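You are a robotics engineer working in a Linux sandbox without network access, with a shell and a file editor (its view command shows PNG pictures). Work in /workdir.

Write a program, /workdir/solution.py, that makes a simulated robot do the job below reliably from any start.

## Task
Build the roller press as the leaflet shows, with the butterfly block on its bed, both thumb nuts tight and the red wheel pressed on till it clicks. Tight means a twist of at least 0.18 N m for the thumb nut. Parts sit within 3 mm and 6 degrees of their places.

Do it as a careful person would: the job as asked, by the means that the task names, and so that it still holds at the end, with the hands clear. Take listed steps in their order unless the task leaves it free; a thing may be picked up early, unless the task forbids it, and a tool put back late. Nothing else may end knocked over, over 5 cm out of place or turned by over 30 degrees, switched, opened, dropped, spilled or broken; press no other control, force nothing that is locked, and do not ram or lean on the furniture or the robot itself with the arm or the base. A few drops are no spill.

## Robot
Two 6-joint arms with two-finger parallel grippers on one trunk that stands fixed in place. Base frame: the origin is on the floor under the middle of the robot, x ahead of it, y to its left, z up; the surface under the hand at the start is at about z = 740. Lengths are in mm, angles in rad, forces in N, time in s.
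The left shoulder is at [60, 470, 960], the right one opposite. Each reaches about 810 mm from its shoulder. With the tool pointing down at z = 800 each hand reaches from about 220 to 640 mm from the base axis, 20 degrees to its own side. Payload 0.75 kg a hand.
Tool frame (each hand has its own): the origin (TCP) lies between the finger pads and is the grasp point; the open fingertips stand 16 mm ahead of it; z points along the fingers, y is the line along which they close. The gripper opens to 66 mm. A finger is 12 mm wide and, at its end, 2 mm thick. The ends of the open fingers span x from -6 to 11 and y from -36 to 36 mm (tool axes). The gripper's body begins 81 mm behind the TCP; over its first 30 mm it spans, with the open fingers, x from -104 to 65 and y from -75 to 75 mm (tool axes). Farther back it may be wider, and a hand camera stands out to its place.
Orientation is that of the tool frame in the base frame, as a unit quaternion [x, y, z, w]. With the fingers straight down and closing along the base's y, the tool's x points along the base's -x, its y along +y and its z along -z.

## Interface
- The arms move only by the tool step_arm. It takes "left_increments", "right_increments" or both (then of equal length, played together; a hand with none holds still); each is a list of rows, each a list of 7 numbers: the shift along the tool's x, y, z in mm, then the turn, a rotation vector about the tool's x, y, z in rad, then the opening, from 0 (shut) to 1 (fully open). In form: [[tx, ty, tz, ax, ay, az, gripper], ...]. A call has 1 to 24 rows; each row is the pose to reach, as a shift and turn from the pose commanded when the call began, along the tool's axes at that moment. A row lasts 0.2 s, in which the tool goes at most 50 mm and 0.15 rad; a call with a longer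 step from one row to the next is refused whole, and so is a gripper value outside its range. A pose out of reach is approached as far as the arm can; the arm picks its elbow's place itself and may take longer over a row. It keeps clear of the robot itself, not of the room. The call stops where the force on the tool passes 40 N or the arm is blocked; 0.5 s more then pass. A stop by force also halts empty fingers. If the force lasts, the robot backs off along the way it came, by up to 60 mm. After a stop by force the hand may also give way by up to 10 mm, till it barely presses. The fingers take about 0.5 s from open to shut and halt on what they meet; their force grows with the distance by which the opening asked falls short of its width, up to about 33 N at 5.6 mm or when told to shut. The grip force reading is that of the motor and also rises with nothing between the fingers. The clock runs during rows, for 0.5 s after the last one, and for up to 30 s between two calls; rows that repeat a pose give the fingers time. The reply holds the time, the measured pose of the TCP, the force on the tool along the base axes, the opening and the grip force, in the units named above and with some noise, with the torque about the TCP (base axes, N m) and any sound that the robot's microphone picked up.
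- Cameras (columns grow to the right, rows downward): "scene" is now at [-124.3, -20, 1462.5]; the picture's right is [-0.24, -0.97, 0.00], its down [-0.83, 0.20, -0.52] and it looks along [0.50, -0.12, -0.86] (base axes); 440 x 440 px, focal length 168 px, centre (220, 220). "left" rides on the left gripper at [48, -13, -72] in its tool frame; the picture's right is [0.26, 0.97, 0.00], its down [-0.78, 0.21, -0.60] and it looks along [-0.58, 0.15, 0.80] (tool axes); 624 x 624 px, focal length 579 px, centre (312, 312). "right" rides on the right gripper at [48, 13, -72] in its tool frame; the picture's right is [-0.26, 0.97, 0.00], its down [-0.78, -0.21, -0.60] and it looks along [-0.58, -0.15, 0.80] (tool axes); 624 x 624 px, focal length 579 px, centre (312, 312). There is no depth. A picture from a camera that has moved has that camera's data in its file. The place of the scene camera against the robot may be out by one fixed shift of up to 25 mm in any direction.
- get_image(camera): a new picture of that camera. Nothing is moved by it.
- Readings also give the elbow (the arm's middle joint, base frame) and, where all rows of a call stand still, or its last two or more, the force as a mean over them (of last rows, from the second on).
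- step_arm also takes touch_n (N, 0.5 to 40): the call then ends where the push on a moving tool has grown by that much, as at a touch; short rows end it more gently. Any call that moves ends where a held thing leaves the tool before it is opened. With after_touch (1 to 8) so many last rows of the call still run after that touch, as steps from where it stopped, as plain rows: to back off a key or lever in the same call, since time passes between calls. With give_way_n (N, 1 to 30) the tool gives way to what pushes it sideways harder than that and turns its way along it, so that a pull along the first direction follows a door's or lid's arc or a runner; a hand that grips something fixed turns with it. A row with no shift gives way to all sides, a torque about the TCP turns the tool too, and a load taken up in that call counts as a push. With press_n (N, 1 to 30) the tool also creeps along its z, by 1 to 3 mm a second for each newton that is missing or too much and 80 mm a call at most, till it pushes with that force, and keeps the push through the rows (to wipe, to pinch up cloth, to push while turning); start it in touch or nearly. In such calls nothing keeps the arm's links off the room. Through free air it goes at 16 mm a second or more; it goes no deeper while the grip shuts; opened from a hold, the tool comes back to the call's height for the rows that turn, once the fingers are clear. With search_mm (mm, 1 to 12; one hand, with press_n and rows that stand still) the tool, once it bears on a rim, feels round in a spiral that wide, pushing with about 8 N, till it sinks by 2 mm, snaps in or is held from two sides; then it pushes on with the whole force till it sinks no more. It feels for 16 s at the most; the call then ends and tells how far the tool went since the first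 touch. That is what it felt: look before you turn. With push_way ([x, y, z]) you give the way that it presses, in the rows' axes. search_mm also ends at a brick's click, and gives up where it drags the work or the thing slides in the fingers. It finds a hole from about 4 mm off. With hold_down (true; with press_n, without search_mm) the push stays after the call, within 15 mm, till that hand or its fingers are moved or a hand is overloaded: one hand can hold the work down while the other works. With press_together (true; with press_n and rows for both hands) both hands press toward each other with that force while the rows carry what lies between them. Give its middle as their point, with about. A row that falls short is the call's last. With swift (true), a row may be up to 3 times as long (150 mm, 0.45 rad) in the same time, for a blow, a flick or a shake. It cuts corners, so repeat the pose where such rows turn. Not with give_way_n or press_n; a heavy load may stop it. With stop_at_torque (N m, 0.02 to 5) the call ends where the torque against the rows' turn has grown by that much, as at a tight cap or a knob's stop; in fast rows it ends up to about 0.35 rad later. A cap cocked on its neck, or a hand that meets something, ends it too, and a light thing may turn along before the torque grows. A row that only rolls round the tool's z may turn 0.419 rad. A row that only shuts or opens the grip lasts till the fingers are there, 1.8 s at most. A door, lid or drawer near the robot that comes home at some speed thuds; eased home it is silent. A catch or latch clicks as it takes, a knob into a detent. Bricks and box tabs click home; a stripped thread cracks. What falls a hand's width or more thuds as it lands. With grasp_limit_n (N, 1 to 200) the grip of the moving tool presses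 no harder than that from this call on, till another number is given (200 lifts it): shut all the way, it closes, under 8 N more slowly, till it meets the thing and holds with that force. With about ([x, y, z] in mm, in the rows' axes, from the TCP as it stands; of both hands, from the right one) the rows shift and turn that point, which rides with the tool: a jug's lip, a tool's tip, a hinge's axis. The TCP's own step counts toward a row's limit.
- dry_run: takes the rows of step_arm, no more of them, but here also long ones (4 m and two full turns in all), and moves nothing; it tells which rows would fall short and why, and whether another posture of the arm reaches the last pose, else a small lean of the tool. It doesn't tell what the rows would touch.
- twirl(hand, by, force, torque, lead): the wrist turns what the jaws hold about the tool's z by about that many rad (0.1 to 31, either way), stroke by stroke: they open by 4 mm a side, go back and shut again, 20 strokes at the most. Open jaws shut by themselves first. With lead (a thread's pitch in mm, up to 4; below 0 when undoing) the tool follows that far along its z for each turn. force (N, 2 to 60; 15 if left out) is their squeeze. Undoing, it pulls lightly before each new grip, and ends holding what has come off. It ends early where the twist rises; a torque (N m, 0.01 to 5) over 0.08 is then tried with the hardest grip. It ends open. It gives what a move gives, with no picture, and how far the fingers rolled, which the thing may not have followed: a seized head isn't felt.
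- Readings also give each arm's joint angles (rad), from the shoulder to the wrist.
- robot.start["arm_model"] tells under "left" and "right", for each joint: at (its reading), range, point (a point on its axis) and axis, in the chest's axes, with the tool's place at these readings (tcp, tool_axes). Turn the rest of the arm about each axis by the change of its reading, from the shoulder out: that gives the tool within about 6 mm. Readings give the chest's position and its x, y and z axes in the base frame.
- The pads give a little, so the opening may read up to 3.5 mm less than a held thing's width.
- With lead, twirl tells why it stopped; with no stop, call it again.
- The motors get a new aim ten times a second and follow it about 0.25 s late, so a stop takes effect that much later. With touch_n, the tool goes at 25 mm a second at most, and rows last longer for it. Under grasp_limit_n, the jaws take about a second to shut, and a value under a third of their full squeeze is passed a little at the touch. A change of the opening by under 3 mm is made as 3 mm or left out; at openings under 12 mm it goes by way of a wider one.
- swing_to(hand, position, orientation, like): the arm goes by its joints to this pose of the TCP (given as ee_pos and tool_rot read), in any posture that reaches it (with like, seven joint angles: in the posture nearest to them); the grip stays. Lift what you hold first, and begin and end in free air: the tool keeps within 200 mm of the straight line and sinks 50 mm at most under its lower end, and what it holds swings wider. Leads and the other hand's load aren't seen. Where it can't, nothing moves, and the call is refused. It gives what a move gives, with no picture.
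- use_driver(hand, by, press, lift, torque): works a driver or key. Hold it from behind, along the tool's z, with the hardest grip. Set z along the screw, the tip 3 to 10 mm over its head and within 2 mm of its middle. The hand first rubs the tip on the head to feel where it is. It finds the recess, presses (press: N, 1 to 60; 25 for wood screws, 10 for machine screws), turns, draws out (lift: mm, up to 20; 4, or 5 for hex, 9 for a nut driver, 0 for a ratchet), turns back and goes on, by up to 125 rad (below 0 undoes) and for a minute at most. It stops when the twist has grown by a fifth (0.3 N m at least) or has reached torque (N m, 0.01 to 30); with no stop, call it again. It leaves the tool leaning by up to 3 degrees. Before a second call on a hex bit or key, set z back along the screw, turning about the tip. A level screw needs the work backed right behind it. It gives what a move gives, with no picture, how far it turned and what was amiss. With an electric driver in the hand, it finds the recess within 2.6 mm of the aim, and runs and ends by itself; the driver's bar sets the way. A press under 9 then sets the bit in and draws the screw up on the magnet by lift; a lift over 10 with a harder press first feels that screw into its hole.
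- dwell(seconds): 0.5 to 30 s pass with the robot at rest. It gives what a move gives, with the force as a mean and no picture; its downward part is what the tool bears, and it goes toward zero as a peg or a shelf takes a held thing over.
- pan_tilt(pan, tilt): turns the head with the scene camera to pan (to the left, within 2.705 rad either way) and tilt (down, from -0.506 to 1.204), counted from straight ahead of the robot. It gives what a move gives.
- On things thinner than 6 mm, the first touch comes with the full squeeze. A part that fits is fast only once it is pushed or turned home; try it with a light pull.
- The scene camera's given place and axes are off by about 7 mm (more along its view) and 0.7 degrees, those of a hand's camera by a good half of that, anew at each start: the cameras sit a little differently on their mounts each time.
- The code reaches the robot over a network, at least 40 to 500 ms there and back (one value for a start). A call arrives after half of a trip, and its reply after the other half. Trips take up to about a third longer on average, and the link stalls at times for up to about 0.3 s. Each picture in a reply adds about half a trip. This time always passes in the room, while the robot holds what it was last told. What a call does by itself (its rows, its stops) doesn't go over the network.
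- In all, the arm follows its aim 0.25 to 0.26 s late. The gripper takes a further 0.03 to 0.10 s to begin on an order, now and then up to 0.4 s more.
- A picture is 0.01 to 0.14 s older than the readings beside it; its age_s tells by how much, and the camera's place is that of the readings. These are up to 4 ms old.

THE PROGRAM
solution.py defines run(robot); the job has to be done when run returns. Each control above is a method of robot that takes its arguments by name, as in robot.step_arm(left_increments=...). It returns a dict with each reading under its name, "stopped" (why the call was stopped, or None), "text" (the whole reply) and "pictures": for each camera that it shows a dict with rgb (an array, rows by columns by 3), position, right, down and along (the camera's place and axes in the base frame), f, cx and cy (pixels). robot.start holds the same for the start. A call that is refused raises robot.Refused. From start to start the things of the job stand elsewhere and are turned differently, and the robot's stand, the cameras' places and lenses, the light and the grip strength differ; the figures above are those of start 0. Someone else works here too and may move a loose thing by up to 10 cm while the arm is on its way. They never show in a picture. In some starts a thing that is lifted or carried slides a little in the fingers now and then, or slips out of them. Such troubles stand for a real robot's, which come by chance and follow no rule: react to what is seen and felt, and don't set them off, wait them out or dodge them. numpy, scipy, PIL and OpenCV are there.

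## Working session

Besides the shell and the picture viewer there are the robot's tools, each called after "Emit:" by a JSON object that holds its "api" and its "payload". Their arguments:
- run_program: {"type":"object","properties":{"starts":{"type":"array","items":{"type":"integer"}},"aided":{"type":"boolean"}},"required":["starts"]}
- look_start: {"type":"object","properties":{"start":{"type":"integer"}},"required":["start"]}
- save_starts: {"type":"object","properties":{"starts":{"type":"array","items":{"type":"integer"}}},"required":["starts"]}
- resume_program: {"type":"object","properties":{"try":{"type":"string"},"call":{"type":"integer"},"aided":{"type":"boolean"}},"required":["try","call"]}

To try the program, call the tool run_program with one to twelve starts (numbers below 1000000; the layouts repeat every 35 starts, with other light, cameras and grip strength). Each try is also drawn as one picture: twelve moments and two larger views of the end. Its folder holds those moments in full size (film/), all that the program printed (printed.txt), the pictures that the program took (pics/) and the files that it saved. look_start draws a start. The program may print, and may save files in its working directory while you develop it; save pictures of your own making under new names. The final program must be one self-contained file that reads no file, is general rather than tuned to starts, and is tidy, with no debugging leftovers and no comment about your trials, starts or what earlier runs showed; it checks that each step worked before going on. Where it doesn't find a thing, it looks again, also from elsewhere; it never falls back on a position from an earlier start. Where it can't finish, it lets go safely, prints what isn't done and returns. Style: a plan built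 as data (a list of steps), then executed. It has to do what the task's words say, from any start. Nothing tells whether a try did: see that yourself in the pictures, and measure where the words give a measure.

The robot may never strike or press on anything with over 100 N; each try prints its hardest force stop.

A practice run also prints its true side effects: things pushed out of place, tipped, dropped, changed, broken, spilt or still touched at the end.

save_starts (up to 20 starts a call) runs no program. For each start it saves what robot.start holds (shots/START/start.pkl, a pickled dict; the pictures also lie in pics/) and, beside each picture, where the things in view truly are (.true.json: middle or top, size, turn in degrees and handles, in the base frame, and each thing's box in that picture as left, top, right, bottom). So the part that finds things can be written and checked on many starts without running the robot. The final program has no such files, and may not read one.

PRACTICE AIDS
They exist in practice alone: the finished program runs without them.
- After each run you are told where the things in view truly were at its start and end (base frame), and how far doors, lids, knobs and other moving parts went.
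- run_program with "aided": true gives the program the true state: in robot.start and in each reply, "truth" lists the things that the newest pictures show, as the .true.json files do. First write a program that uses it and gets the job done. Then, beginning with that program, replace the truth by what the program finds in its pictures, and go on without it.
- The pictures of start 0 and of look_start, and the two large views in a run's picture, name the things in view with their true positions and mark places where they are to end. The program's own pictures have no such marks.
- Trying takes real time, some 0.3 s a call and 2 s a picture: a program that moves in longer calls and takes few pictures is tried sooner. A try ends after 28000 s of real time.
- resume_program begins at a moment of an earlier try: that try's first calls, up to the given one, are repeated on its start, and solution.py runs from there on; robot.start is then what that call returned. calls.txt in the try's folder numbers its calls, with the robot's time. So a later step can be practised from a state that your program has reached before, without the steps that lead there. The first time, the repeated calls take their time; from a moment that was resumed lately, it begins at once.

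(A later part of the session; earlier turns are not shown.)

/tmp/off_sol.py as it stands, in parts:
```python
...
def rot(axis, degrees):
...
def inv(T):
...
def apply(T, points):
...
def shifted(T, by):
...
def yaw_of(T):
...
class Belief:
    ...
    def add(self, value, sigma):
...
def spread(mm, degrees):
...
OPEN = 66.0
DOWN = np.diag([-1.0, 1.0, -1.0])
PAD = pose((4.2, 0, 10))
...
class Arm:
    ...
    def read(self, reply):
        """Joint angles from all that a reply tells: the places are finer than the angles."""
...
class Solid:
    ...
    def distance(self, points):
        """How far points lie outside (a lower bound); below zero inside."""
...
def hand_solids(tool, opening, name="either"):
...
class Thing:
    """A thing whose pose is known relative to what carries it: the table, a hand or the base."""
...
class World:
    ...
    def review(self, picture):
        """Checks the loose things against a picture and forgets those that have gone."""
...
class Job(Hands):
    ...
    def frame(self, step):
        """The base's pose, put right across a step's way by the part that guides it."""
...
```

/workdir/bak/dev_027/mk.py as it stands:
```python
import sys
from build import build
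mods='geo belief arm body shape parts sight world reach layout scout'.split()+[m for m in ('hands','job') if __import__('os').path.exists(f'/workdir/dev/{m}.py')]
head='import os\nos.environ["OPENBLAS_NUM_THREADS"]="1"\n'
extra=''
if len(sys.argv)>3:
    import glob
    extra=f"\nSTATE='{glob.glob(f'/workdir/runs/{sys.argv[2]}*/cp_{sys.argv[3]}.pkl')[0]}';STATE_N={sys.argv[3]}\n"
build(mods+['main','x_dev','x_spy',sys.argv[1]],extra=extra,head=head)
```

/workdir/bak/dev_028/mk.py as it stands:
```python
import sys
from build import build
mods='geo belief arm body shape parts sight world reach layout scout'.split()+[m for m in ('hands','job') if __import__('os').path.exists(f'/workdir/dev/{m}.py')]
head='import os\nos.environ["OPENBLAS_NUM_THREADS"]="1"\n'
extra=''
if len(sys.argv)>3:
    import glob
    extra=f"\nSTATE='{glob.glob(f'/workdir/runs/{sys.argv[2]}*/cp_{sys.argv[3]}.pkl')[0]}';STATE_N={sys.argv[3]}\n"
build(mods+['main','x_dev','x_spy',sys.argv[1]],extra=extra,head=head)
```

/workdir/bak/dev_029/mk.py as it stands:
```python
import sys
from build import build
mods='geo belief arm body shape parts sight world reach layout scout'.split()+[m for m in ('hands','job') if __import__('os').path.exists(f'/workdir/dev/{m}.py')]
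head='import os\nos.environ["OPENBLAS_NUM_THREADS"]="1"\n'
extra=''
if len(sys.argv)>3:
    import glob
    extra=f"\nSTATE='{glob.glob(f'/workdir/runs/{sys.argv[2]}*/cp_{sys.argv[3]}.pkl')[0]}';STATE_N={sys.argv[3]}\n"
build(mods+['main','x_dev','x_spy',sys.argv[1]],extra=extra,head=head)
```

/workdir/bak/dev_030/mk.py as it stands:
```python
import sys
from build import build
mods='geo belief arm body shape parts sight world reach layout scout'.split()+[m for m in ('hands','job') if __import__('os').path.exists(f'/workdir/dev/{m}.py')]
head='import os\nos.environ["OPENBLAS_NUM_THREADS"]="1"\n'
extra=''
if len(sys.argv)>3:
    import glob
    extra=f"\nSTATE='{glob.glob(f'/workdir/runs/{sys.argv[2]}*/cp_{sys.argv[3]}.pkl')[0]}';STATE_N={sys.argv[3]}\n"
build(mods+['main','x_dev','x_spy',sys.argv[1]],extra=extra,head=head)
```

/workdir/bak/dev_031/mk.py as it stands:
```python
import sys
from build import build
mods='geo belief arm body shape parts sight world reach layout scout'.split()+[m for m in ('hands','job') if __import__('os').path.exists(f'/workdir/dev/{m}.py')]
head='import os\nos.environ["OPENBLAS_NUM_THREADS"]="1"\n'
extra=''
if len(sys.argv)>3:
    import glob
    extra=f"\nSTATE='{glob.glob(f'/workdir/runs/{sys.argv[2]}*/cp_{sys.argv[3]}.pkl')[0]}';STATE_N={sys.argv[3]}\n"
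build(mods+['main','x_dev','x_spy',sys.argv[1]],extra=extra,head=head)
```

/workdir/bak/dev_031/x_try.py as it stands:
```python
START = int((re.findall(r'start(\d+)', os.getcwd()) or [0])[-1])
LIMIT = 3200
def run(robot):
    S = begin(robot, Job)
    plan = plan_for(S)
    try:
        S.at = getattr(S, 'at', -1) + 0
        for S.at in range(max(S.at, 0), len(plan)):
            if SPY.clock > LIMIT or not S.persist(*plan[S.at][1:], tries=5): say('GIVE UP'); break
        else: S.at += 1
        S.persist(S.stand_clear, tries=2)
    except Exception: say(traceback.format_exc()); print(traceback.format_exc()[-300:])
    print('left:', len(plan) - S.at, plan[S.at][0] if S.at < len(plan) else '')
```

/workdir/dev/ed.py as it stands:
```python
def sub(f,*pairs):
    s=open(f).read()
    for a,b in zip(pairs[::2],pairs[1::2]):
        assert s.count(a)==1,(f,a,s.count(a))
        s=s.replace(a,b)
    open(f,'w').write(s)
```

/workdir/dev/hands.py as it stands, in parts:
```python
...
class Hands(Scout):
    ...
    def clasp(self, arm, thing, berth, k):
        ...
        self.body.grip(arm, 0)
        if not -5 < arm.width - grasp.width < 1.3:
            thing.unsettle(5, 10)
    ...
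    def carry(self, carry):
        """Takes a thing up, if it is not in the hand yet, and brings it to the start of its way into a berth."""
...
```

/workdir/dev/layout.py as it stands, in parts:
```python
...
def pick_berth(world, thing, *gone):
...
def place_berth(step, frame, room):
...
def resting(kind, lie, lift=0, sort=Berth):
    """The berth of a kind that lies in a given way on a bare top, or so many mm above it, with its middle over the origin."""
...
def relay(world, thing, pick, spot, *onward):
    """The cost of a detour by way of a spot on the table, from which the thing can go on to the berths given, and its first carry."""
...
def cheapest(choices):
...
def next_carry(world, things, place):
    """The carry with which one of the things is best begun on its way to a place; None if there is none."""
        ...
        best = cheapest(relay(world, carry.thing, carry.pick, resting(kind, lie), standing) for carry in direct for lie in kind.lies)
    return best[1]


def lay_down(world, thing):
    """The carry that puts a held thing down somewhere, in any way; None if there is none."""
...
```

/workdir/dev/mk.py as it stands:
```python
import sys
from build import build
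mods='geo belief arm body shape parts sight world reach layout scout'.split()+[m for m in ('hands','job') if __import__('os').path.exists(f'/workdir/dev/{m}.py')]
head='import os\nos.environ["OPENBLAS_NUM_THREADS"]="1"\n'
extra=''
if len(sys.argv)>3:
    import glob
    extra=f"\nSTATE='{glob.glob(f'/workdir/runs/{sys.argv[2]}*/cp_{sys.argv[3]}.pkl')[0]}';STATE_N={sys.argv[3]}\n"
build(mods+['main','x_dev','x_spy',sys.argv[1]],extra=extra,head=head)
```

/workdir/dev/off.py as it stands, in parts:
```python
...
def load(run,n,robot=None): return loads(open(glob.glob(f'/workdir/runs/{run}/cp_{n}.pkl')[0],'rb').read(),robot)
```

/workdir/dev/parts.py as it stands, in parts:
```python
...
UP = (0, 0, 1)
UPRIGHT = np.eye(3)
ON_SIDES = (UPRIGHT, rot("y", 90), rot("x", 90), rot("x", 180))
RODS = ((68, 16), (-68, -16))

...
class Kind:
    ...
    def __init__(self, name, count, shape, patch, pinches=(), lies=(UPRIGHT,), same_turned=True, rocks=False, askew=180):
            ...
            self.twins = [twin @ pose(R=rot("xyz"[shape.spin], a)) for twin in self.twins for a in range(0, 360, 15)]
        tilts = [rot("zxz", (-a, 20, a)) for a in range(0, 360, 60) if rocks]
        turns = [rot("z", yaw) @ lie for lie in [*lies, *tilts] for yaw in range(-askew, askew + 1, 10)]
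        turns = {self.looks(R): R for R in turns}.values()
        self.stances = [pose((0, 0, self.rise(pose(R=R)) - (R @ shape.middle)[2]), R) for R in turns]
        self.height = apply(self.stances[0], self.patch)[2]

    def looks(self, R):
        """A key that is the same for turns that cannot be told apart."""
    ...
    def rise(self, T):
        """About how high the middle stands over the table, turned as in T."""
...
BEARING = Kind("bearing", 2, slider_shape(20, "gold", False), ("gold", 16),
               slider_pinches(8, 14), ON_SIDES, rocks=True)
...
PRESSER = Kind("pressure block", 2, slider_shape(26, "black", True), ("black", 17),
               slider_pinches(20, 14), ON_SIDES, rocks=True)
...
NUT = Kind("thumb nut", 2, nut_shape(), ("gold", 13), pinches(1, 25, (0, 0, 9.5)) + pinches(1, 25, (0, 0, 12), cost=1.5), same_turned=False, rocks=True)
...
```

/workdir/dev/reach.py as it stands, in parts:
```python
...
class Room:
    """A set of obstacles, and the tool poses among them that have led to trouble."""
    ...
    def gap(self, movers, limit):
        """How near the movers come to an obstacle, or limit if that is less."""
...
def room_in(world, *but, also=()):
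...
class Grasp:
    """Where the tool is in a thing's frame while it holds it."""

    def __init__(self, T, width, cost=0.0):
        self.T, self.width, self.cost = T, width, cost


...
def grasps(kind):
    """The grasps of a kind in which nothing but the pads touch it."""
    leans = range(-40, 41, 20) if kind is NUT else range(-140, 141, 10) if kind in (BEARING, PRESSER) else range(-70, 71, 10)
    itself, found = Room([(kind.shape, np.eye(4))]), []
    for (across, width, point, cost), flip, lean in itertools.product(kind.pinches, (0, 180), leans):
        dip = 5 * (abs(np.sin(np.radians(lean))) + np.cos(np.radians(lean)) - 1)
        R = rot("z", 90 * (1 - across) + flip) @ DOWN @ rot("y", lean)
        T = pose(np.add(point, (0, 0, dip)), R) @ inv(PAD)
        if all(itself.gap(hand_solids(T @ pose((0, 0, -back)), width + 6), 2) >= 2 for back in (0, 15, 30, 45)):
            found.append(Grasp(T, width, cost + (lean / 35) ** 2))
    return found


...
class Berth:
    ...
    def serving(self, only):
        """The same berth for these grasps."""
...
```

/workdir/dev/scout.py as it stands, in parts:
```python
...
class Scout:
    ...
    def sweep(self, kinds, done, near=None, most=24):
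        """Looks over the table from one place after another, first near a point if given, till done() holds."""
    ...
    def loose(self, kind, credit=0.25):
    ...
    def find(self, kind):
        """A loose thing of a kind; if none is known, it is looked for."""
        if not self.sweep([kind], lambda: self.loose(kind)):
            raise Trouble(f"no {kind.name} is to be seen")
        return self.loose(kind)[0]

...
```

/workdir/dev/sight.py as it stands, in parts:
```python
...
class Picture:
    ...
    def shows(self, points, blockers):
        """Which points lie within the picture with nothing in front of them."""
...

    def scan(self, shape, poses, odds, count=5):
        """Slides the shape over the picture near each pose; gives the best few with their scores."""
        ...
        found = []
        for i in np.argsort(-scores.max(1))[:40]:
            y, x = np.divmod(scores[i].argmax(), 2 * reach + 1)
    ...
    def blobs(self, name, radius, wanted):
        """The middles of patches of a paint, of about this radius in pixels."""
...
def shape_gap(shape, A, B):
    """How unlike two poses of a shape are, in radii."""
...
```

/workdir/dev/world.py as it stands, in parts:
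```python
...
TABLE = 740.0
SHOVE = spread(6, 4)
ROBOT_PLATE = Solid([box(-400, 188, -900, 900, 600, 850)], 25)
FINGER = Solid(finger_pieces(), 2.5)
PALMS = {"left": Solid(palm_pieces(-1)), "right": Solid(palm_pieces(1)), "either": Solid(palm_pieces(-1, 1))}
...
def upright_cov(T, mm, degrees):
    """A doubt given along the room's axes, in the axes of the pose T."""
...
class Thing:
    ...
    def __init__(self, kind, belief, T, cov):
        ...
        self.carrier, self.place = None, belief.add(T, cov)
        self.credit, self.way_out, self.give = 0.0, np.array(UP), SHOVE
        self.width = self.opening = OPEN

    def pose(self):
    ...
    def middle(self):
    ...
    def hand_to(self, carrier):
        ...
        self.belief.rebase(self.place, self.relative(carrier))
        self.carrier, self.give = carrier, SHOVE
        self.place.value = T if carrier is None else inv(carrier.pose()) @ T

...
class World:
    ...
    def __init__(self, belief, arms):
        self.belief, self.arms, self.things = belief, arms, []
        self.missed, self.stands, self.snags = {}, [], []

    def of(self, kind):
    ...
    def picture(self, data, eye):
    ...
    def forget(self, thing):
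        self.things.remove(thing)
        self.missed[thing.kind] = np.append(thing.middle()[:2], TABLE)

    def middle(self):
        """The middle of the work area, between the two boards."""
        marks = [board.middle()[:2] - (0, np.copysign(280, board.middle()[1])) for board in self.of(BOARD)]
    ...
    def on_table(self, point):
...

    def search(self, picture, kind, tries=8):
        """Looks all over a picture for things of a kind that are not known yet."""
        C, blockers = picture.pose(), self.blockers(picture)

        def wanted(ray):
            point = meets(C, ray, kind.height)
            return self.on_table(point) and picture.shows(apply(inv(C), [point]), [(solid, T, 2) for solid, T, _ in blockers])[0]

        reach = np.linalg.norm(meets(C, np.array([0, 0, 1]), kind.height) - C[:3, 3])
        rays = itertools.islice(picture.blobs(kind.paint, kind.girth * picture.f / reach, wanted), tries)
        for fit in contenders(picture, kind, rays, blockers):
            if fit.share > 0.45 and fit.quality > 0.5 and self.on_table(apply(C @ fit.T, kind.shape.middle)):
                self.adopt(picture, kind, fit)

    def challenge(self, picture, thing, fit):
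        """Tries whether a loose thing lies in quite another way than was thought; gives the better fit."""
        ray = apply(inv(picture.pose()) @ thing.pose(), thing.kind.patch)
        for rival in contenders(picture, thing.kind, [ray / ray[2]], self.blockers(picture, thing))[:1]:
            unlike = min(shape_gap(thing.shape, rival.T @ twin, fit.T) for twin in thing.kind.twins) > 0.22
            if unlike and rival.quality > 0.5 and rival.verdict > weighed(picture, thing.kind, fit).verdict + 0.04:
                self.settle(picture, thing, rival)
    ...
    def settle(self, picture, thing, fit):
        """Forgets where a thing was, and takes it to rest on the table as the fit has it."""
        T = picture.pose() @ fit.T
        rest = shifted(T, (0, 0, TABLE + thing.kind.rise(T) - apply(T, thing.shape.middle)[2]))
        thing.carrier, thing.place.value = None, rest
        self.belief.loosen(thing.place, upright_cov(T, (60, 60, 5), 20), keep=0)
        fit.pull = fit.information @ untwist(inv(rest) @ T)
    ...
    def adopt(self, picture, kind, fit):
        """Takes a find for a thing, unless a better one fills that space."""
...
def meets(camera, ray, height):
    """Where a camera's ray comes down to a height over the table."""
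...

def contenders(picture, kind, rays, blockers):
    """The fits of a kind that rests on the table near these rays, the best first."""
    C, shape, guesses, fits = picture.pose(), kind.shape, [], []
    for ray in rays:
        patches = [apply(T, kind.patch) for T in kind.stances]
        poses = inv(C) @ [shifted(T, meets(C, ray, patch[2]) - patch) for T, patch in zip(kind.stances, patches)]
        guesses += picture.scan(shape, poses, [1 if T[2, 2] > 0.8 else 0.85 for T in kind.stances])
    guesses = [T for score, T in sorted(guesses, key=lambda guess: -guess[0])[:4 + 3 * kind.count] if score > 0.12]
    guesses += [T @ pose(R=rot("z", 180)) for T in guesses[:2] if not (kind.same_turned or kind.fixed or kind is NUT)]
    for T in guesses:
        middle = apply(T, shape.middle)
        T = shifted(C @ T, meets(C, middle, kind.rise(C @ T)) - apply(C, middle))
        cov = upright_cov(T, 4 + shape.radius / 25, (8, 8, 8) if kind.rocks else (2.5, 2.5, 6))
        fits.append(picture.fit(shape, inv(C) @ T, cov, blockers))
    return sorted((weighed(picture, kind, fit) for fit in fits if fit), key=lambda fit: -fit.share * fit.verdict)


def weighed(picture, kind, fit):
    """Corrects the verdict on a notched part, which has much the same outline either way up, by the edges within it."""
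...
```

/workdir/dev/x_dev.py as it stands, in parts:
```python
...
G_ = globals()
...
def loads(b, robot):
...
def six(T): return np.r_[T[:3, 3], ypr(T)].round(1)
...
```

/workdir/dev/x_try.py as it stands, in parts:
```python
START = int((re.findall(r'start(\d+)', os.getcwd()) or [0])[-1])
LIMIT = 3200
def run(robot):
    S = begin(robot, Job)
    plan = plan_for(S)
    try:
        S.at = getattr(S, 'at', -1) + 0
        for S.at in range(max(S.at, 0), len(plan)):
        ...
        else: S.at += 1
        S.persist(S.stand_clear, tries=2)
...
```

```bash
cat > /tmp/t.py <<'EOF'
from ed import sub
sub('parts.py',
'''        tilts = [rot("zxz", (-a, 20, a)) for a in range(0, 360, 60) if rocks]
        turns = [rot("z", yaw) @ lie for lie in [*lies, *tilts] for yaw in range(-askew, askew + 1, 10)]
        turns = {self.looks(R): R for R in turns}.values()
        self.stances = [pose((0, 0, self.rise(pose(R=R)) - (R @ shape.middle)[2]), R) for R in turns]
        self.height = apply(self.stances[0], self.patch)[2]
''','''        self.stances = self.stand([*lies, *TILTS * rocks], askew)
        self.height = apply(self.stances[0], self.patch)[2]

    def stand(self, lies, askew=180):
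        """The poses on a top of a thing that lies in these ways, turned by up to askew degrees."""
        turns = [rot("z", yaw) @ lie for lie in lies for yaw in range(-askew, askew + 1, 10)]
        turns = {self.looks(R): R for R in turns}.values()
        return [pose((0, 0, self.rise(pose(R=R)) - (R @ self.shape.middle)[2]), R) for R in turns]

    @functools.cached_property
    def tumbles(self):
        """The poses in which a fall may leave a thing: on any face, flat or propped up."""
        faces = [*ON_SIDES, rot("y", -90), rot("x", -90)][:4 if self.same_turned else 6]
        return self.stand([tilt @ face for tilt in (UPRIGHT, *TILTS) for face in faces])
''',
'''RODS = ((68''','''TILTS = [rot("zxz", (-a, 20, a)) for a in range(0, 360, 60)]
RODS = ((68''')
sub('world.py',
'''SHOVE = spread(6, 4)
''','''SHOVE = spread(6, 4)
PERCHES = (0, 20, 69, 116)
''',
'''        self.missed, self.stands, self.snags = {}, [], []
''','''        self.missed, self.fallen, self.stands, self.snags = {}, set(), [], []
''',
'''        self.missed[thing.kind] = np.append(thing.middle()[:2], TABLE)
''','''        self.missed[thing.kind] = np.append(thing.middle()[:2], TABLE)
        if thing.carrier is not None:
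            self.fallen.add(thing.kind)
''',
'''    def search(self, picture, kind, tries=8):
        """Looks all over a picture for things of a kind that are not known yet."""
        C, blockers = picture.pose(), self.blockers(picture)

        def wanted(ray):
            point = meets(C, ray, kind.height)
            return self.on_table(point) and picture.shows(apply(inv(C), [point]), [(solid, T, 2) for solid, T, _ in blockers])[0]

        reach = np.linalg.norm(meets(C, np.array([0, 0, 1]), kind.height) - C[:3, 3])
        rays = itertools.islice(picture.blobs(kind.paint, kind.girth * picture.f / reach, wanted), tries)
        for fit in contenders(picture, kind, rays, blockers):
            if fit.share > 0.45 and fit.quality > 0.5 and self.on_table(apply(C @ fit.T, kind.shape.middle)):
                self.adopt(picture, kind, fit)

    def challenge(self, picture, thing, fit):
        """Tries whether a loose thing lies in quite another way than was thought; gives the better fit."""
        ray = apply(inv(picture.pose()) @ thing.pose(), thing.kind.patch)
        for rival in contenders(picture, thing.kind, [ray / ray[2]], self.blockers(picture, thing))[:1]:
''','''    def search(self, picture, kind):
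        """Looks all over a picture for things of a kind that are not known yet; for a fallen one also on the press."""
        C, blockers, fallen = picture.pose(), self.blockers(picture), kind in self.fallen
        press = [(thing.shape, inv(thing.pose())) for thing in self.things if thing.credit > 1]

        def wanted(ray):
            point = meets(C, ray, perch + kind.height)
            borne = not perch or any(shape.distance(apply(back, [point - (0, 0, kind.height)]))[0] < 8 for shape, back in press)
            return borne and self.on_table(point) and picture.shows(apply(inv(C), [point]), [(solid, T, 2) for solid, T, _ in blockers])[0]

        for perch in PERCHES if fallen else (0,):
            reach = np.linalg.norm(meets(C, np.array([0, 0, 1]), perch + kind.height) - C[:3, 3])
            rays = itertools.islice(picture.blobs(kind.paint, kind.girth * picture.f / reach, wanted), 3 if perch else 8)
            for fit in contenders(picture, kind, rays, blockers, fallen, perch):
                if fit.share > 0.45 and fit.quality > 0.5 and self.on_table(apply(C @ fit.T, kind.shape.middle)):
                    self.adopt(picture, kind, fit)

    def challenge(self, picture, thing, fit):
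        """Tries whether a loose thing lies in quite another way than was thought; gives the better fit."""
        kind, ray = thing.kind, apply(inv(picture.pose()) @ thing.pose(), thing.kind.patch)
        for rival in contenders(picture, kind, [ray / ray[2]], self.blockers(picture, thing), kind in self.fallen, thing.perch)[:1]:
''',
'''            unlike = min(shape_gap(thing.shape, rival.T @ twin, fit.T) for twin in thing.kind.twins) > 0.22
            if unlike and rival.quality > 0.5 and rival.verdict > weighed(picture, thing.kind, fit).verdict + 0.04:''',
'''            unlike = min(shape_gap(thing.shape, rival.T @ twin, fit.T) for twin in kind.twins) > 0.22
            if unlike and rival.quality > 0.5 and rival.verdict > weighed(picture, kind, fit).verdict + 0.04:''',
'''takes it to rest on the table as the fit has it."""''','''takes it to rest on the table or its perch as the fit has it."""''',
'''        rest = shifted(T, (0, 0, TABLE + thing.kind.rise(T) - apply(T, thing.shape.middle)[2]))
        thing.carrier, thing.place.value = None, rest
''','''        rest = shifted(T, (0, 0, TABLE + fit.perch + thing.kind.rise(T) - apply(T, thing.shape.middle)[2]))
        thing.carrier, thing.place.value, thing.perch = None, rest, fit.perch
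''',
'''        self.carrier, self.give = carrier, SHOVE
''','''        self.carrier, self.give, self.perch = carrier, SHOVE, 0
''',
'''        self.credit, self.way_out, self.give = 0.0, np.array(UP), SHOVE
''','''        self.credit, self.perch, self.way_out, self.give = 0.0, 0, np.array(UP), SHOVE
''',
'''def contenders(picture, kind, rays, blockers):
    """The fits of a kind that rests on the table near these rays, the best first."""
    C, shape, guesses, fits = picture.pose(), kind.shape, [], []
    for ray in rays:
        patches = [apply(T, kind.patch) for T in kind.stances]
        poses = inv(C) @ [shifted(T, meets(C, ray, patch[2]) - patch) for T, patch in zip(kind.stances, patches)]
        guesses += picture.scan(shape, poses, [1 if T[2, 2] > 0.8 else 0.85 for T in kind.stances])
    guesses = [T for score, T in sorted(guesses, key=lambda guess: -guess[0])[:4 + 3 * kind.count] if score > 0.12]
''','''def contenders(picture, kind, rays, blockers, fallen=False, perch=0):
    """The fits of a kind that rests on the table, or on a perch so far above it, near these rays; the best first."""
    C, shape, stances, guesses, fits = picture.pose(), kind.shape, kind.tumbles if fallen else kind.stances, [], []
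    for ray in rays:
        patches = [apply(T, kind.patch) for T in stances]
        poses = inv(C) @ [shifted(T, meets(C, ray, perch + patch[2]) - patch) for T, patch in zip(stances, patches)]
        guesses += picture.scan(shape, poses, [1 if T[2, 2] > 0.8 or fallen else 0.85 for T in stances], 5 + 9 * fallen)
    guesses = [T for score, T in sorted(guesses, key=lambda guess: -guess[0])[:4 + 3 * kind.count + 9 * fallen] if score > 0.12]
''',
'''        T = shifted(C @ T, meets(C, middle, kind.rise(C @ T)) - apply(C, middle))
        cov = upright_cov(T, 4 + shape.radius / 25, (8, 8, 8) if kind.rocks else (2.5, 2.5, 6))
        fits.append(picture.fit(shape, inv(C) @ T, cov, blockers))
    return sorted((weighed(picture, kind, fit) for fit in fits if fit), key=lambda fit: -fit.share * fit.verdict)
''','''        T = shifted(C @ T, meets(C, middle, perch + kind.rise(C @ T)) - apply(C, middle))
        cov = upright_cov(T, 4 + shape.radius / 25, (8, 8, 8) if kind.rocks or fallen else (2.5, 2.5, 6))
        fit = picture.fit(shape, inv(C) @ T, cov, blockers)
        if fit:
            fit.perch = perch
            fits.append(weighed(picture, kind, fit))
    return sorted(fits, key=lambda fit: -fit.share * fit.verdict)
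''')
sub('sight.py','def scan(self, shape, poses, odds, count=5):','def scan(self, shape, poses, odds, count):',
'for i in np.argsort(-scores.max(1))[:40]:','for i in np.argsort(-scores.max(1))[:8 * count]:')
EOF
cd /workdir/dev && python3 - < /tmp/t.py; cat off.py; cat x_dev.py | head -70; cat > /tmp/t.py <<'EOF'
exec(open('rp.py').read())
run='031_start82'; S=load(run,323); W=S.world
W.fallen={BEARING}
for t in W.things: t.perch=0
print(len(BEARING.tumbles))
P=np.array([328,106,753.])
for c in (338,347,353,362,386,392,405,409,412,415,424,439,443,448,451,475):
    pic=picture(S,run,c); ray=apply(inv(pic.pose()),P); t0=time.time()
    o=[]
    for fallen in (False,True):
        f=contenders(pic,BEARING,[ray/ray[2]],W.blockers(pic),fallen)[:2]
        o.append(' / '.join(f'q{x.quality:.2f} v{x.verdict:.2f} s{x.share:.1f} up '+str((pic.pose()@x.T)[2,:3].round(2)) for x in f[:1+fallen]))
    print(c,' || '.join(o),f'{time.time()-t0:.1f}s')
EOF
python3 - < /tmp/t.py
```

```text
"""Offline: exec the current dev build and load a checkpoint:  exec(open('off.py').read()); S=load('018',125)"""
import glob,os,sys
os.environ["OPENBLAS_NUM_THREADS"]="1"
import build as _b
_b.build('geo belief arm body shape parts sight world reach layout scout hands job x_dev'.split(),out='/tmp/off_sol.py')
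exec(compile(open('/tmp/off_sol.py').read(),'/tmp/off_sol.py','exec'))
def load(run,n,robot=None): return loads(open(glob.glob(f'/workdir/runs/{run}/cp_{n}.pkl')[0],'rb').read(),robot)
import os, re, sys, time, pickle, io, base64, zlib, traceback
from PIL import Image
np.set_printoptions(precision=2, suppress=True, linewidth=200)
cv2.setNumThreads(1)
G_ = globals()
def _names():
    out = {}
    for k, v in list(G_.items()):
        if isinstance(v, (Kind, Solid)) or (isinstance(v, type) and v.__module__ == Kind.__module__): out[id(v)] = k
        if isinstance(v, Kind): out[id(v.shape)] = k + '.shape'
    return out
def dumps(obj, robot):
    N = _names(); N[id(robot)] = 'ROBOT'; f = io.BytesIO(); p = pickle.Pickler(f)
    p.persistent_id = lambda o: N.get(id(o))
    class P(pickle.Pickler):
        def persistent_id(self, o): return N.get(id(o))
    P(f).dump(obj); return f.getvalue()
def loads(b, robot):
    class U(pickle.Unpickler):
        def persistent_load(self, k): return robot if k == 'ROBOT' else eval(k, G_)
    return U(io.BytesIO(b)).load()
class Spy:
    """Counts calls and logs them."""
    def __init__(self, robot, n=0):
        self.r, self.n, self.start, self.Refused, self.truth, self.clock = robot, n, robot.start, robot.Refused, robot.start.get('truth'), 0
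        self.f, self.seen = open('log.txt', 'w'), set()
    def log(self, *a): print(f'[{self.n} {self.clock:.0f}]', *a, file=self.f, flush=True)
    def __getattr__(self, name):
        def call(**k):
            self.n += 1
            r = getattr(self.r, name)(**k)
            self.clock = r.get('clock', self.clock)
            if name == 'get_image': self.truth = r.get('truth')
            odd = [l for l in r['text'].split('\n') if l.strip() and not l.startswith(('left_', 'right_', 'chest', 'head', 'clock')) and 'joints allow' not in l]
            if name != 'get_image' and (r.get('stopped') or [l for l in odd if re.sub(r'[-\d.]+', '', l) not in self.seen or re.search('click|thud|crack|reach|left the', l)] or name == 'twirl'):
                self.log(name, {a: b for a, b in k.items() if name == 'twirl'}, 'STOP:' + str(r['stopped']) if r.get('stopped') else '', '|'.join(odd))
                self.seen |= {re.sub(r'[-\d.]+', '', l) for l in odd}
            return r
        return call
def overlay(w, pic, name, things=None):
    im = cv2.resize(pic.rgb, None, fx=1.5, fy=1.5, interpolation=cv2.INTER_CUBIC)
    for t in things or [t for t in w.real() if t.kind is not BOARD]:
        u = pic.edge_lines(t.shape, inv(pic.pose()) @ t.pose(), w.blockers(pic, t), 400)[0]
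        for p in (u + .5) * 1.5 - .5: cv2.circle(im, tuple((p * 16).astype(int)), 12, (255, 0, 255), -1, cv2.LINE_AA, 4)
    Image.fromarray(im if pic.eye.name == 'scene' else im[::-1, ::-1]).save(name + '.jpg', quality=88)
def say(*a): SPY.log(*a)
def ypr(T): return Rotation.from_matrix(T[:3, :3]).as_euler('xyz', True)
def six(T): return np.r_[T[:3, 3], ypr(T)].round(1)
def spy_on(cls, name, after=None, before=None):
    f = getattr(cls, name)
    def g(self, *a, **k):
        if before: before(self, *a, **k)
        r = f(self, *a, **k)
        if after: after(self, r, *a, **k)
        return r
    setattr(cls, name, g)
def begin(robot, make):
    global SPY, JOB
    if 'STATE' in G_:
        SPY = Spy(robot, STATE_N); JOB = loads(open(STATE, 'rb').read(), SPY)
    else:
        SPY = Spy(robot); JOB = make(SPY)
    return JOB
def checkpoint(tag):
    open(f'cp_{SPY.n}.pkl', 'wb').write(dumps(JOB, SPY)); say('CHECKPOINT', tag, f'cpu {time.process_time():.0f}')
756
338 q0.54 v0.12 s1.0 up [-0.94 -0.29  0.19] || q0.54 v0.12 s1.0 up [-0.94 -0.29  0.19] / q0.52 v0.10 s1.0 up [-0.07  0.99 -0.1 ] 1.1s
347 q0.70 v0.29 s0.6 up [-0.99 -0.13 -0.07] || q0.70 v0.29 s0.6 up [-0.99 -0.13 -0.07] / q0.75 v0.35 s0.3 up [-0.97 -0.24 -0.  ] 0.8s
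353 q0.39 v0.02 s1.0 up [ 0.02 -0.22  0.97] || q0.65 v0.24 s1.0 up [-0.9  -0.37  0.23] / q0.50 v0.08 s1.0 up [-0.92 -0.38  0.07] 1.0s
362 q0.39 v0.03 s1.0 up [ 0.36 -0.15  0.92] || q0.66 v0.25 s1.0 up [-0.89 -0.39  0.23] / q0.65 v0.25 s1.0 up [-0.89 -0.39  0.22] 1.0s
386 q0.48 v0.11 s0.8 up [ 0.02 -0.45  0.89] || q0.64 v0.22 s0.9 up [-0.9  -0.39  0.2 ] / q0.64 v0.22 s0.9 up [-0.9  -0.38  0.21] 1.0s
392 q0.50 v0.08 s1.0 up [-0.04  1.   -0.05] || q0.65 v0.25 s1.0 up [-0.9  -0.39  0.22] / q0.65 v0.24 s1.0 up [-0.9  -0.39  0.21] 1.0s
405 q0.48 v0.06 s1.0 up [0.08 1.   0.04] || q0.65 v0.24 s1.0 up [-0.89 -0.4   0.21] / q0.57 v0.15 s1.0 up [-0.9   0.38 -0.2 ] 0.9s
409 q0.42 v0.05 s1.0 up [-0.11 -0.15  0.98] || q0.66 v0.25 s1.0 up [-0.89 -0.4   0.21] / q0.49 v0.06 s0.8 up [-0.38  0.91 -0.15] 1.0s
412 q0.46 v0.03 s1.0 up [-0.99 -0.14 -0.  ] || q0.65 v0.25 s1.0 up [-0.89 -0.4   0.21] / q0.59 v0.17 s1.0 up [-0.9   0.38 -0.2 ] 1.0s
415 q0.49 v0.07 s1.0 up [-0.98  0.05 -0.2 ] || q0.67 v0.27 s1.0 up [-0.89 -0.39  0.23] / q0.67 v0.27 s1.0 up [-0.89 -0.39  0.22] 1.0s
424 q0.52 v0.10 s0.9 up [0.01 1.   0.05] || q0.65 v0.24 s0.9 up [-0.9  -0.38  0.21] / q0.63 v0.21 s0.9 up [-0.88 -0.43  0.21] 1.0s
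439 q0.50 v0.08 s1.0 up [0.25 0.96 0.12] || q0.72 v0.32 s1.0 up [-0.88 -0.43  0.22] / q0.56 v0.14 s1.0 up [-0.3   0.94 -0.18] 0.9s
443 q0.38 v-0.10 s1.0 up [ 0.22 -0.01 -0.98] || q0.65 v0.22 s1.0 up [-0.89 -0.39  0.22] / q0.65 v0.22 s1.0 up [-0.89 -0.39  0.22] 1.3s
448 q0.44 v0.06 s1.0 up [-0.05 -0.37  0.93] || q0.69 v0.29 s1.0 up [-0.89 -0.4   0.21] / q0.69 v0.28 s1.0 up [-0.89 -0.4   0.21] 1.0s
451 q0.34 v-0.03 s0.9 up [ 0.32 -0.22  0.92] || q0.65 v0.25 s1.0 up [-0.88 -0.41  0.24] / q0.65 v0.25 s1.0 up [-0.88 -0.41  0.23] 1.0s
475 q0.35 v-0.01 s1.0 up [0.22 0.18 0.96] || q0.52 v0.11 s1.0 up [-0.92 -0.37  0.13] / q0.51 v0.10 s1.0 up [-0.99 -0.07 -0.1 ] 1.0s
```

```bash
cat > /tmp/t.py <<'EOF'
from ed import sub
sub('parts.py',
'''        """The poses in which a fall may leave a thing: on any face, flat or propped up."""
        faces = [*ON_SIDES, rot("y", -90), rot("x", -90)][:4 if self.same_turned else 6]
''','''        """The poses in which a fall may leave a thing, flat or propped up."""
        faces = ON_SIDES if self.notched else [*ON_SIDES[:3], rot("y", -90), rot("x", -90)]
''')
sub('reach.py',
'''    """Where the tool is in a thing's frame while it holds it."""

    def __init__(self, T, width, cost=0.0):
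        self.T, self.width, self.cost = T, width, cost
''','''    """Where the tool is in a thing's frame while it holds it. The fingers may shut to another width by some leeway."""

    def __init__(self, T, width, cost=0.0, leeway=0.0):
        self.T, self.width, self.cost, self.leeway = T, width, cost, leeway

    def fits(self, kind):
        """Whether nothing but the pads touch the thing."""
        itself = Room([(kind.shape, np.eye(4))])
        return all(itself.gap(hand_solids(self.T @ pose((0, 0, -back)), self.width + 6), 2) >= 2 for back in (0, 15, 30, 45))
''',
'''    """The grasps of a kind in which nothing but the pads touch it."""
    leans = range(-40, 41, 20) if kind is NUT else range(-140, 141, 10) if kind in (BEARING, PRESSER) else range(-70, 71, 10)
    itself, found = Room([(kind.shape, np.eye(4))]), []
''','''    """The grasps of a kind by its faces."""
    leans, found = range(-40, 41, 20) if kind is NUT else range(-140, 141, 10) if kind.notched else range(-70, 71, 10), []
''',
'''        T = pose(np.add(point, (0, 0, dip)), R) @ inv(PAD)
        if all(itself.gap(hand_solids(T @ pose((0, 0, -back)), width + 6), 2) >= 2 for back in (0, 15, 30, 45)):
            found.append(Grasp(T, width, cost + (lean / 35) ** 2))
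    return found
''','''        found.append(Grasp(pose(np.add(point, (0, 0, dip)), R) @ inv(PAD), width, cost + (lean / 35) ** 2))
    return [grasp for grasp in found if grasp.fits(kind)]


def snatches(thing):
    """Grasps from above on whatever the fingers meet, for a thing that lies so that none by its faces will do."""
    T, found = thing.pose(), []
    for yaw, lean, slant, up in itertools.product(range(0, 360, 15), (-30, 0, 30), (-15, 0, 15), (0, 4)):
        R = rot("z", yaw_of(T) + yaw) @ DOWN @ rot("y", lean) @ rot("x", slant)
        width = 2 * abs((apply(T, thing.shape.corners) - thing.middle()) @ R[:, 1]).max()
        cost = width / 5 + up / 3 + (lean / 35) ** 2 + (slant / 15) ** 2
        found.append(Grasp(inv(T) @ pose(thing.middle() + (0, 0, up), R) @ inv(PAD), width, cost, 10))
    return [grasp for grasp in found if grasp.width < OPEN - 6 and grasp.fits(thing.kind)]
''')
sub('layout.py',
'''    return best[1]


def lay_down''','''    if best[1] is None and things[0].carrier is None:
        best = cheapest(relay(world, carry.thing, carry.pick.serving(snatches(carry.thing) or carry.pick.grasps),
                              resting(kind, carry.thing.pose()[:3, :3], 2)) for carry in direct)
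    return best[1]


def lay_down''')
sub('hands.py','''        if not -5 < arm.width - grasp.width < 1.3:''','''        if not -5 - grasp.leeway < arm.width - grasp.width < 1.3 + grasp.leeway:''')
sub('scout.py','''        if not self.sweep([kind], lambda: self.loose(kind)):
''','''        if not self.sweep([kind], lambda: self.loose(kind)):
            self.world.fallen.add(kind)
''')
sub('x_dev.py','''def loads(b, robot):
    class U(pickle.Unpickler):
        def persistent_load(self, k): return robot if k == 'ROBOT' else eval(k, G_)
    return U(io.BytesIO(b)).load()
''','''def loads(b, robot):
    class U(pickle.Unpickler):
        def persistent_load(self, k): return robot if k == 'ROBOT' else eval(k, G_)
    S = U(io.BytesIO(b)).load()
    S.world.__dict__.setdefault('fallen', {BEARING} if '_start82' in os.getcwd() else set()); Thing.perch = 0
    return S
''')
EOF
cd /workdir/dev && python3 - < /tmp/t.py; cat > /tmp/t.py <<'EOF'
exec(open('rp.py').read())
run='031_start82'; S=load(run,323); W=S.world
W.fallen={BEARING}
for c in (353,362,386):
    pic=picture(S,run,c); t0=time.time(); W.review(pic); W.search(pic,BEARING)
    print(c,[(six(t.pose()),round(t.credit,2),t.perch) for t in W.things if t.kind is BEARING],time.time()-t0)
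th=S.loose(BEARING); step=S.steps[3]
place = place_berth(step, S.frame(step), room_in(W, None))
t0=time.time(); c=next_carry(W,th,place); print(time.time()-t0)
g=c.pick.options[c.taking][0]; print(c.arm.name,g.width,g.leeway,six(c.pick.tools[c.taking]),six(c.place.T),c.cost)
t0=time.time(); sn=snatches(th[0]); print(len(sn),time.time()-t0)
cost,c=relay(W,th[0],pick_berth(W,th[0]).serving(sn),resting(BEARING,th[0].pose()[:3,:3],2)); print(time.time()-t0)
g=c.pick.options[c.taking][0]; print(c.arm.name,g.width,g.leeway,six(c.pick.tools[c.taking]),six(c.place.T),c.cost)
EOF
python3 - < /tmp/t.py
```

```text
353 [(array([341.4,  40.4, 776.2,  -0.4,   0.3,  66.6]), 2, 0), (array([336.3, 105. , 754.8, -64.9,  65.8,  86.6]), np.float64(0.37), 0)] 2.106860637664795
362 [(array([341.8,  40.4, 776.1,  -0.4,   0.4,  66.5]), 2, 0), (array([336.6, 105.1, 755. , -64.1,  65.1,  86.8]), np.float64(0.59), 0)] 2.4681193828582764
386 [(array([342. ,  40.6, 776.1,  -0.4,   0.4,  66.5]), 2, 0), (array([336.7, 105.1, 754.8, -63.5,  64.8,  87.1]), np.float64(0.81), 0), (array([323.8, 123. , 784. ,  90.2,  64.5,  66.5]), np.float64(0.1), 20)] 1.9876506328582764
7.222189426422119
left 24.5055876714937 10 [328.7 110.8 767.4 180.   30.   57.1] [282.9 135.5 756.5 -63.5  64.8  87.1] 5.986810139486931
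410 0.19635438919067383
1.3085227012634277
left 24.5055876714937 10 [328.7 110.8 767.4 180.   30.   57.1] [282.9 135.5 756.5 -63.5  64.8  87.1] 5.986810139486931
```

```bash
cd /workdir/dev && python3 mk.py x_try 031_start82 323
```

```text
(no output)
```

Emit:
{"api": "resume_program", "payload": {"try": "031_start82", "call": 323}}

```text
start 82: the program ran to its end; ended at 2223 s after 1041 calls; force stops 0; side effects: none; picture: runs/032_start82/film.png
truly, at the start (base frame, mm): press base middle [458.0, -35.0, 805.0], turned 29.0 degrees; slotted cheek middle [551.0, 326.0, 796.0], turned -90.0 degrees; brass bearing middle [483.0, 144.0, 756.0], turned 76.0 degrees; bed rest middle [576.0, 166.0, 777.0], turned -90.0 degrees; slotted cheek middle [551.0, 261.0, 796.0], turned -90.0 degrees; pressure block middle [352.0, -321.0, 759.0], turned -47.0 degrees; bed rest middle [521.0, 166.0, 777.0], turned -90.0 degrees; drive roller middle [456.0, 258.0, 761.0], turned 179.0 degrees; top roller middle [396.0, 276.0, 761.0], turned -180.0 degrees; press bed middle [497.0, -245.0, 759.0], turned -90.0 degrees; butterfly printing block middle [668.0, -372.0, 747.0], turned 117.0 degrees; press bridge middle [497.0, -332.0, 758.0], turned 0.0 degrees; thumb nut middle [395.0, -386.0, 753.0], turned -92.0 degrees; hand wheel middle [391.0, 152.0, 771.0], turned 166.0 degrees; roller board middle [451.0, 236.0, 747.0], turned -90.0 degrees; fittings board middle [452.0, -330.0, 746.0], turned -90.0 degrees
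truly, at the end (base frame, mm): press base middle [324.0, -18.0, 805.0], turned 65.0 degrees; slotted cheek middle [304.0, -61.0, 800.0], turned 65.0 degrees; brass bearing middle [303.0, -61.0, 786.0], turned -116.0 degrees; pressure block middle [344.0, 24.0, 835.0], turned -115.0 degrees; slotted cheek middle [344.0, 25.0, 800.0], turned -116.0 degrees; brass bearing middle [344.0, 24.0, 786.0], turned -116.0 degrees; pressure block middle [304.0, -60.0, 835.0], turned 65.0 degrees; bed rest middle [278.0, 3.0, 781.0], turned -115.0 degrees; drive roller middle [331.0, -2.0, 790.0], turned -26.0 degrees; top roller middle [323.0, -19.0, 828.0], turned -20.0 degrees; press bed middle [324.0, -19.0, 811.0], turned 65.0 degrees; butterfly printing block middle [374.0, -43.0, 820.0], turned 65.0 degrees; press bridge middle [324.0, -17.0, 855.0], turned 65.0 degrees; thumb nut middle [309.0, -86.0, 867.0], turned 89.0 degrees; thumb nut middle [338.0, 51.0, 867.0], turned -52.0 degrees; hand wheel middle [364.0, 65.0, 790.0], turned 154.0 degrees
Trying again: the thumb nut lies otherwise than it seemed
Trying again: stopped in row 1 (left hand): the arm was blocked; the commanded pose is now the measured one
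left: 0
```

```bash
cd /workdir/dev; python3 sum.py 032; grep -v "  see\|roll\|bring\|adv" ../runs/032_start82/log.txt | sed -n 1,22p | cut -c1-130; grep -B8 -A6 "TROUBLE stopped" ../runs/032_start82/log.txt | cut -c1-170
```

```text
82 |bea2 |bea3 lllla+r^ba@841|dri4 la+|bed5 laaa+|bed6 la+|bed7 ra+|but8 ra+(0.3 0.3 1.4)|bed7 (0.9 -1.5 -0.2)|top9 la+|bed7 |pre10 ra+|top9 r|pre11 ra+|top9 |bri12 ra+|thu13 rla+ssssss|thu14 r!1002|thu14 ra+sssssss|thu13 ls|thu14 rsss|whe15 la+r!1307|whe15 la|bed7  T2212
[323 0] STEP 2 bearing
[330 590] BEHOLD True 2 0.82
[330 590] DONE bearing off -0.0 -0.3 0.2 -0.2 -0.5 0.2
[330 590] CHECKPOINT bearing cpu 2
[330 590] STEP 3 bearing
[333 595] take left bearing lean 30 w 24.678871277414043 336.2 105.1 754.6 -63.6 60.7 86.9
[335 608]   exam bearing e61 p100 s100 u14 336.0 104.6 753.6 -61.4 62.4 88.8
[340 615]   took 19.3 -0.7 -1.0 -0.1 -0.2 -0.0 -0.3
[346 624] release ['282.0 134.6 755.7 -64.2 60.9 86.1'] F -2.7 2.4 1.7 w 19.3
[351 630]   exam bearing e67 p99 s100 u2 282.9 133.6 749.8 42.6 89.5 -168.5
[351 630] take left bearing lean 10 w 26 282.9 133.6 749.8 42.6 89.5 -168.5
[355 648]   exam bearing e68 p92 s100 u11 282.7 133.0 749.6 85.1 88.9 -126.0
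[360 655]   took 25.1 -1.9 -0.1 -0.1 0.1 -0.2 0.3
[368 675] release ['269.1 130.4 750.2 -140.0 89.7 -80.3'] F -3.7 5.8 6.5 w 25.1
[373 680]   exam bearing e78 p88 s100 u3 269.9 129.9 748.2 34.7 86.0 94.2
[373 680] take left bearing lean 47 w 26 269.9 129.9 748.2 34.7 86.0 94.2
[377 695]   exam bearing e76 p92 s100 u1 270.1 129.1 750.1 136.3 89.9 -163.8
[382 702]   took 25.1 -0.1 -0.1 -0.5 -0.2 -0.1 -0.0
[390 717] release ['274.4 180.3 740.4 0.3 0.0 0.2'] F -3.0 4.4 7.2 w 25.1
[395 722]   exam bearing e81 p97 s100 u0 274.2 180.1 739.9 0.3 -0.3 0.0
[395 722] take left bearing lean 20 w 21 274.2 180.1 739.9 0.3 -0.3 0.0
[399 733]   exam bearing e71 p87 s100 u3 274.3 180.0 740.0 0.2 0.1 0.1
[1301 2110]   took 49.6 -0.2 0.4 -0.4 0.0 -0.4 0.5
[1302 2112]    push l F 1.7 -1.5 -3.2 at -3.4 -0.6 -1.6 179.3 19.7 -1.1 w 49.0 r F 3.1 1.0 10.8 at -117.9 1.1 68.6 179.3 -60.3 0.9 w 49.6
[1303 2114]    push l F 10.0 5.0 -4.2 at -3.5 -0.9 -1.4 179.2 19.4 -0.9 w 49.0 r F -3.3 1.9 10.5 at -118.1 1.0 68.7 179.1 -60.1 1.1 w 49.6
[1304 2115]    push l F 12.7 1.5 -4.2 at -4.0 -1.3 -1.3 179.1 19.5 -1.0 w 49.0 r F -4.0 0.0 10.5 at -118.2 1.3 68.7 178.8 -60.0 1.2 w 49.6
[1305 2117]    push l F 18.9 3.5 -4.4 at -4.3 -1.5 -1.1 179.1 19.5 -1.0 w 49.0 r F -6.0 1.0 8.7 at -118.0 0.8 68.5 179.5 -60.2 0.7 w 49.6
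[1306 2118] step_arm {}  heard: snap
[1306 2118]    push l F 22.6 5.9 -5.1 at -5.5 -1.3 -1.0 179.0 19.5 -1.2 w 49.0 r F -11.8 -0.7 9.0 at -117.8 0.6 68.7 179.6 -60.4 0.6 w 49.6
[1307 2119] step_arm {} STOP:stopped in row 1 (left hand): the arm was blocked; the commanded pose is now the measured one stops so far: 1|stopped in row 1 (left hand): t
[1307 2119] TROUBLE stopped in row 1 (left hand): the arm was blocked; the commanded pose is now the measured one
[1308 2120]    push l F 2.1 2.9 -5.5 at -4.7 -1.0 -0.3 179.0 19.4 -1.2 w 49.0 r F 2.4 0.6 -8.3 at -117.9 0.5 68.7 179.5 -60.3 0.6 w 49.6
[1308 2120] release [] F 0.5 2.4 -8.3 w 49.6
[1312 2126] release ['off -3.6 -1.2 4.5 -0.9 -1.7 -0.7'] F -1.6 4.4 -5.0 w 49.0
[1323 2149] STEP 15 wheel
[1328 2161]   see l base e76 p85 s23 u0 | drive e63 p92 s6 u1 | wheel e74 p97 s100 u7 off -2.4 2.0 2.1 -0.9 0.3 -0.3
[1329 2161]   see r base e72 p99 s31 u7 | drive e65 p85 s16 u6 | wheel e75 p72 s71 u10 off -3.7 -0.4 -0.4 -0.9 0.5 -0.7
```

```bash
cd /workdir/dev && sed -i 's/tries=5/tries=7/; s/LIMIT = 3200/LIMIT = 3400/' x_try.py && sed -i "s/{BEARING} if '_start82' in os.getcwd() else set()/set()/" x_dev.py && python3 mk.py x_try && cp -r /workdir/dev /workdir/bak/dev_033
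```

```text
(no output)
```

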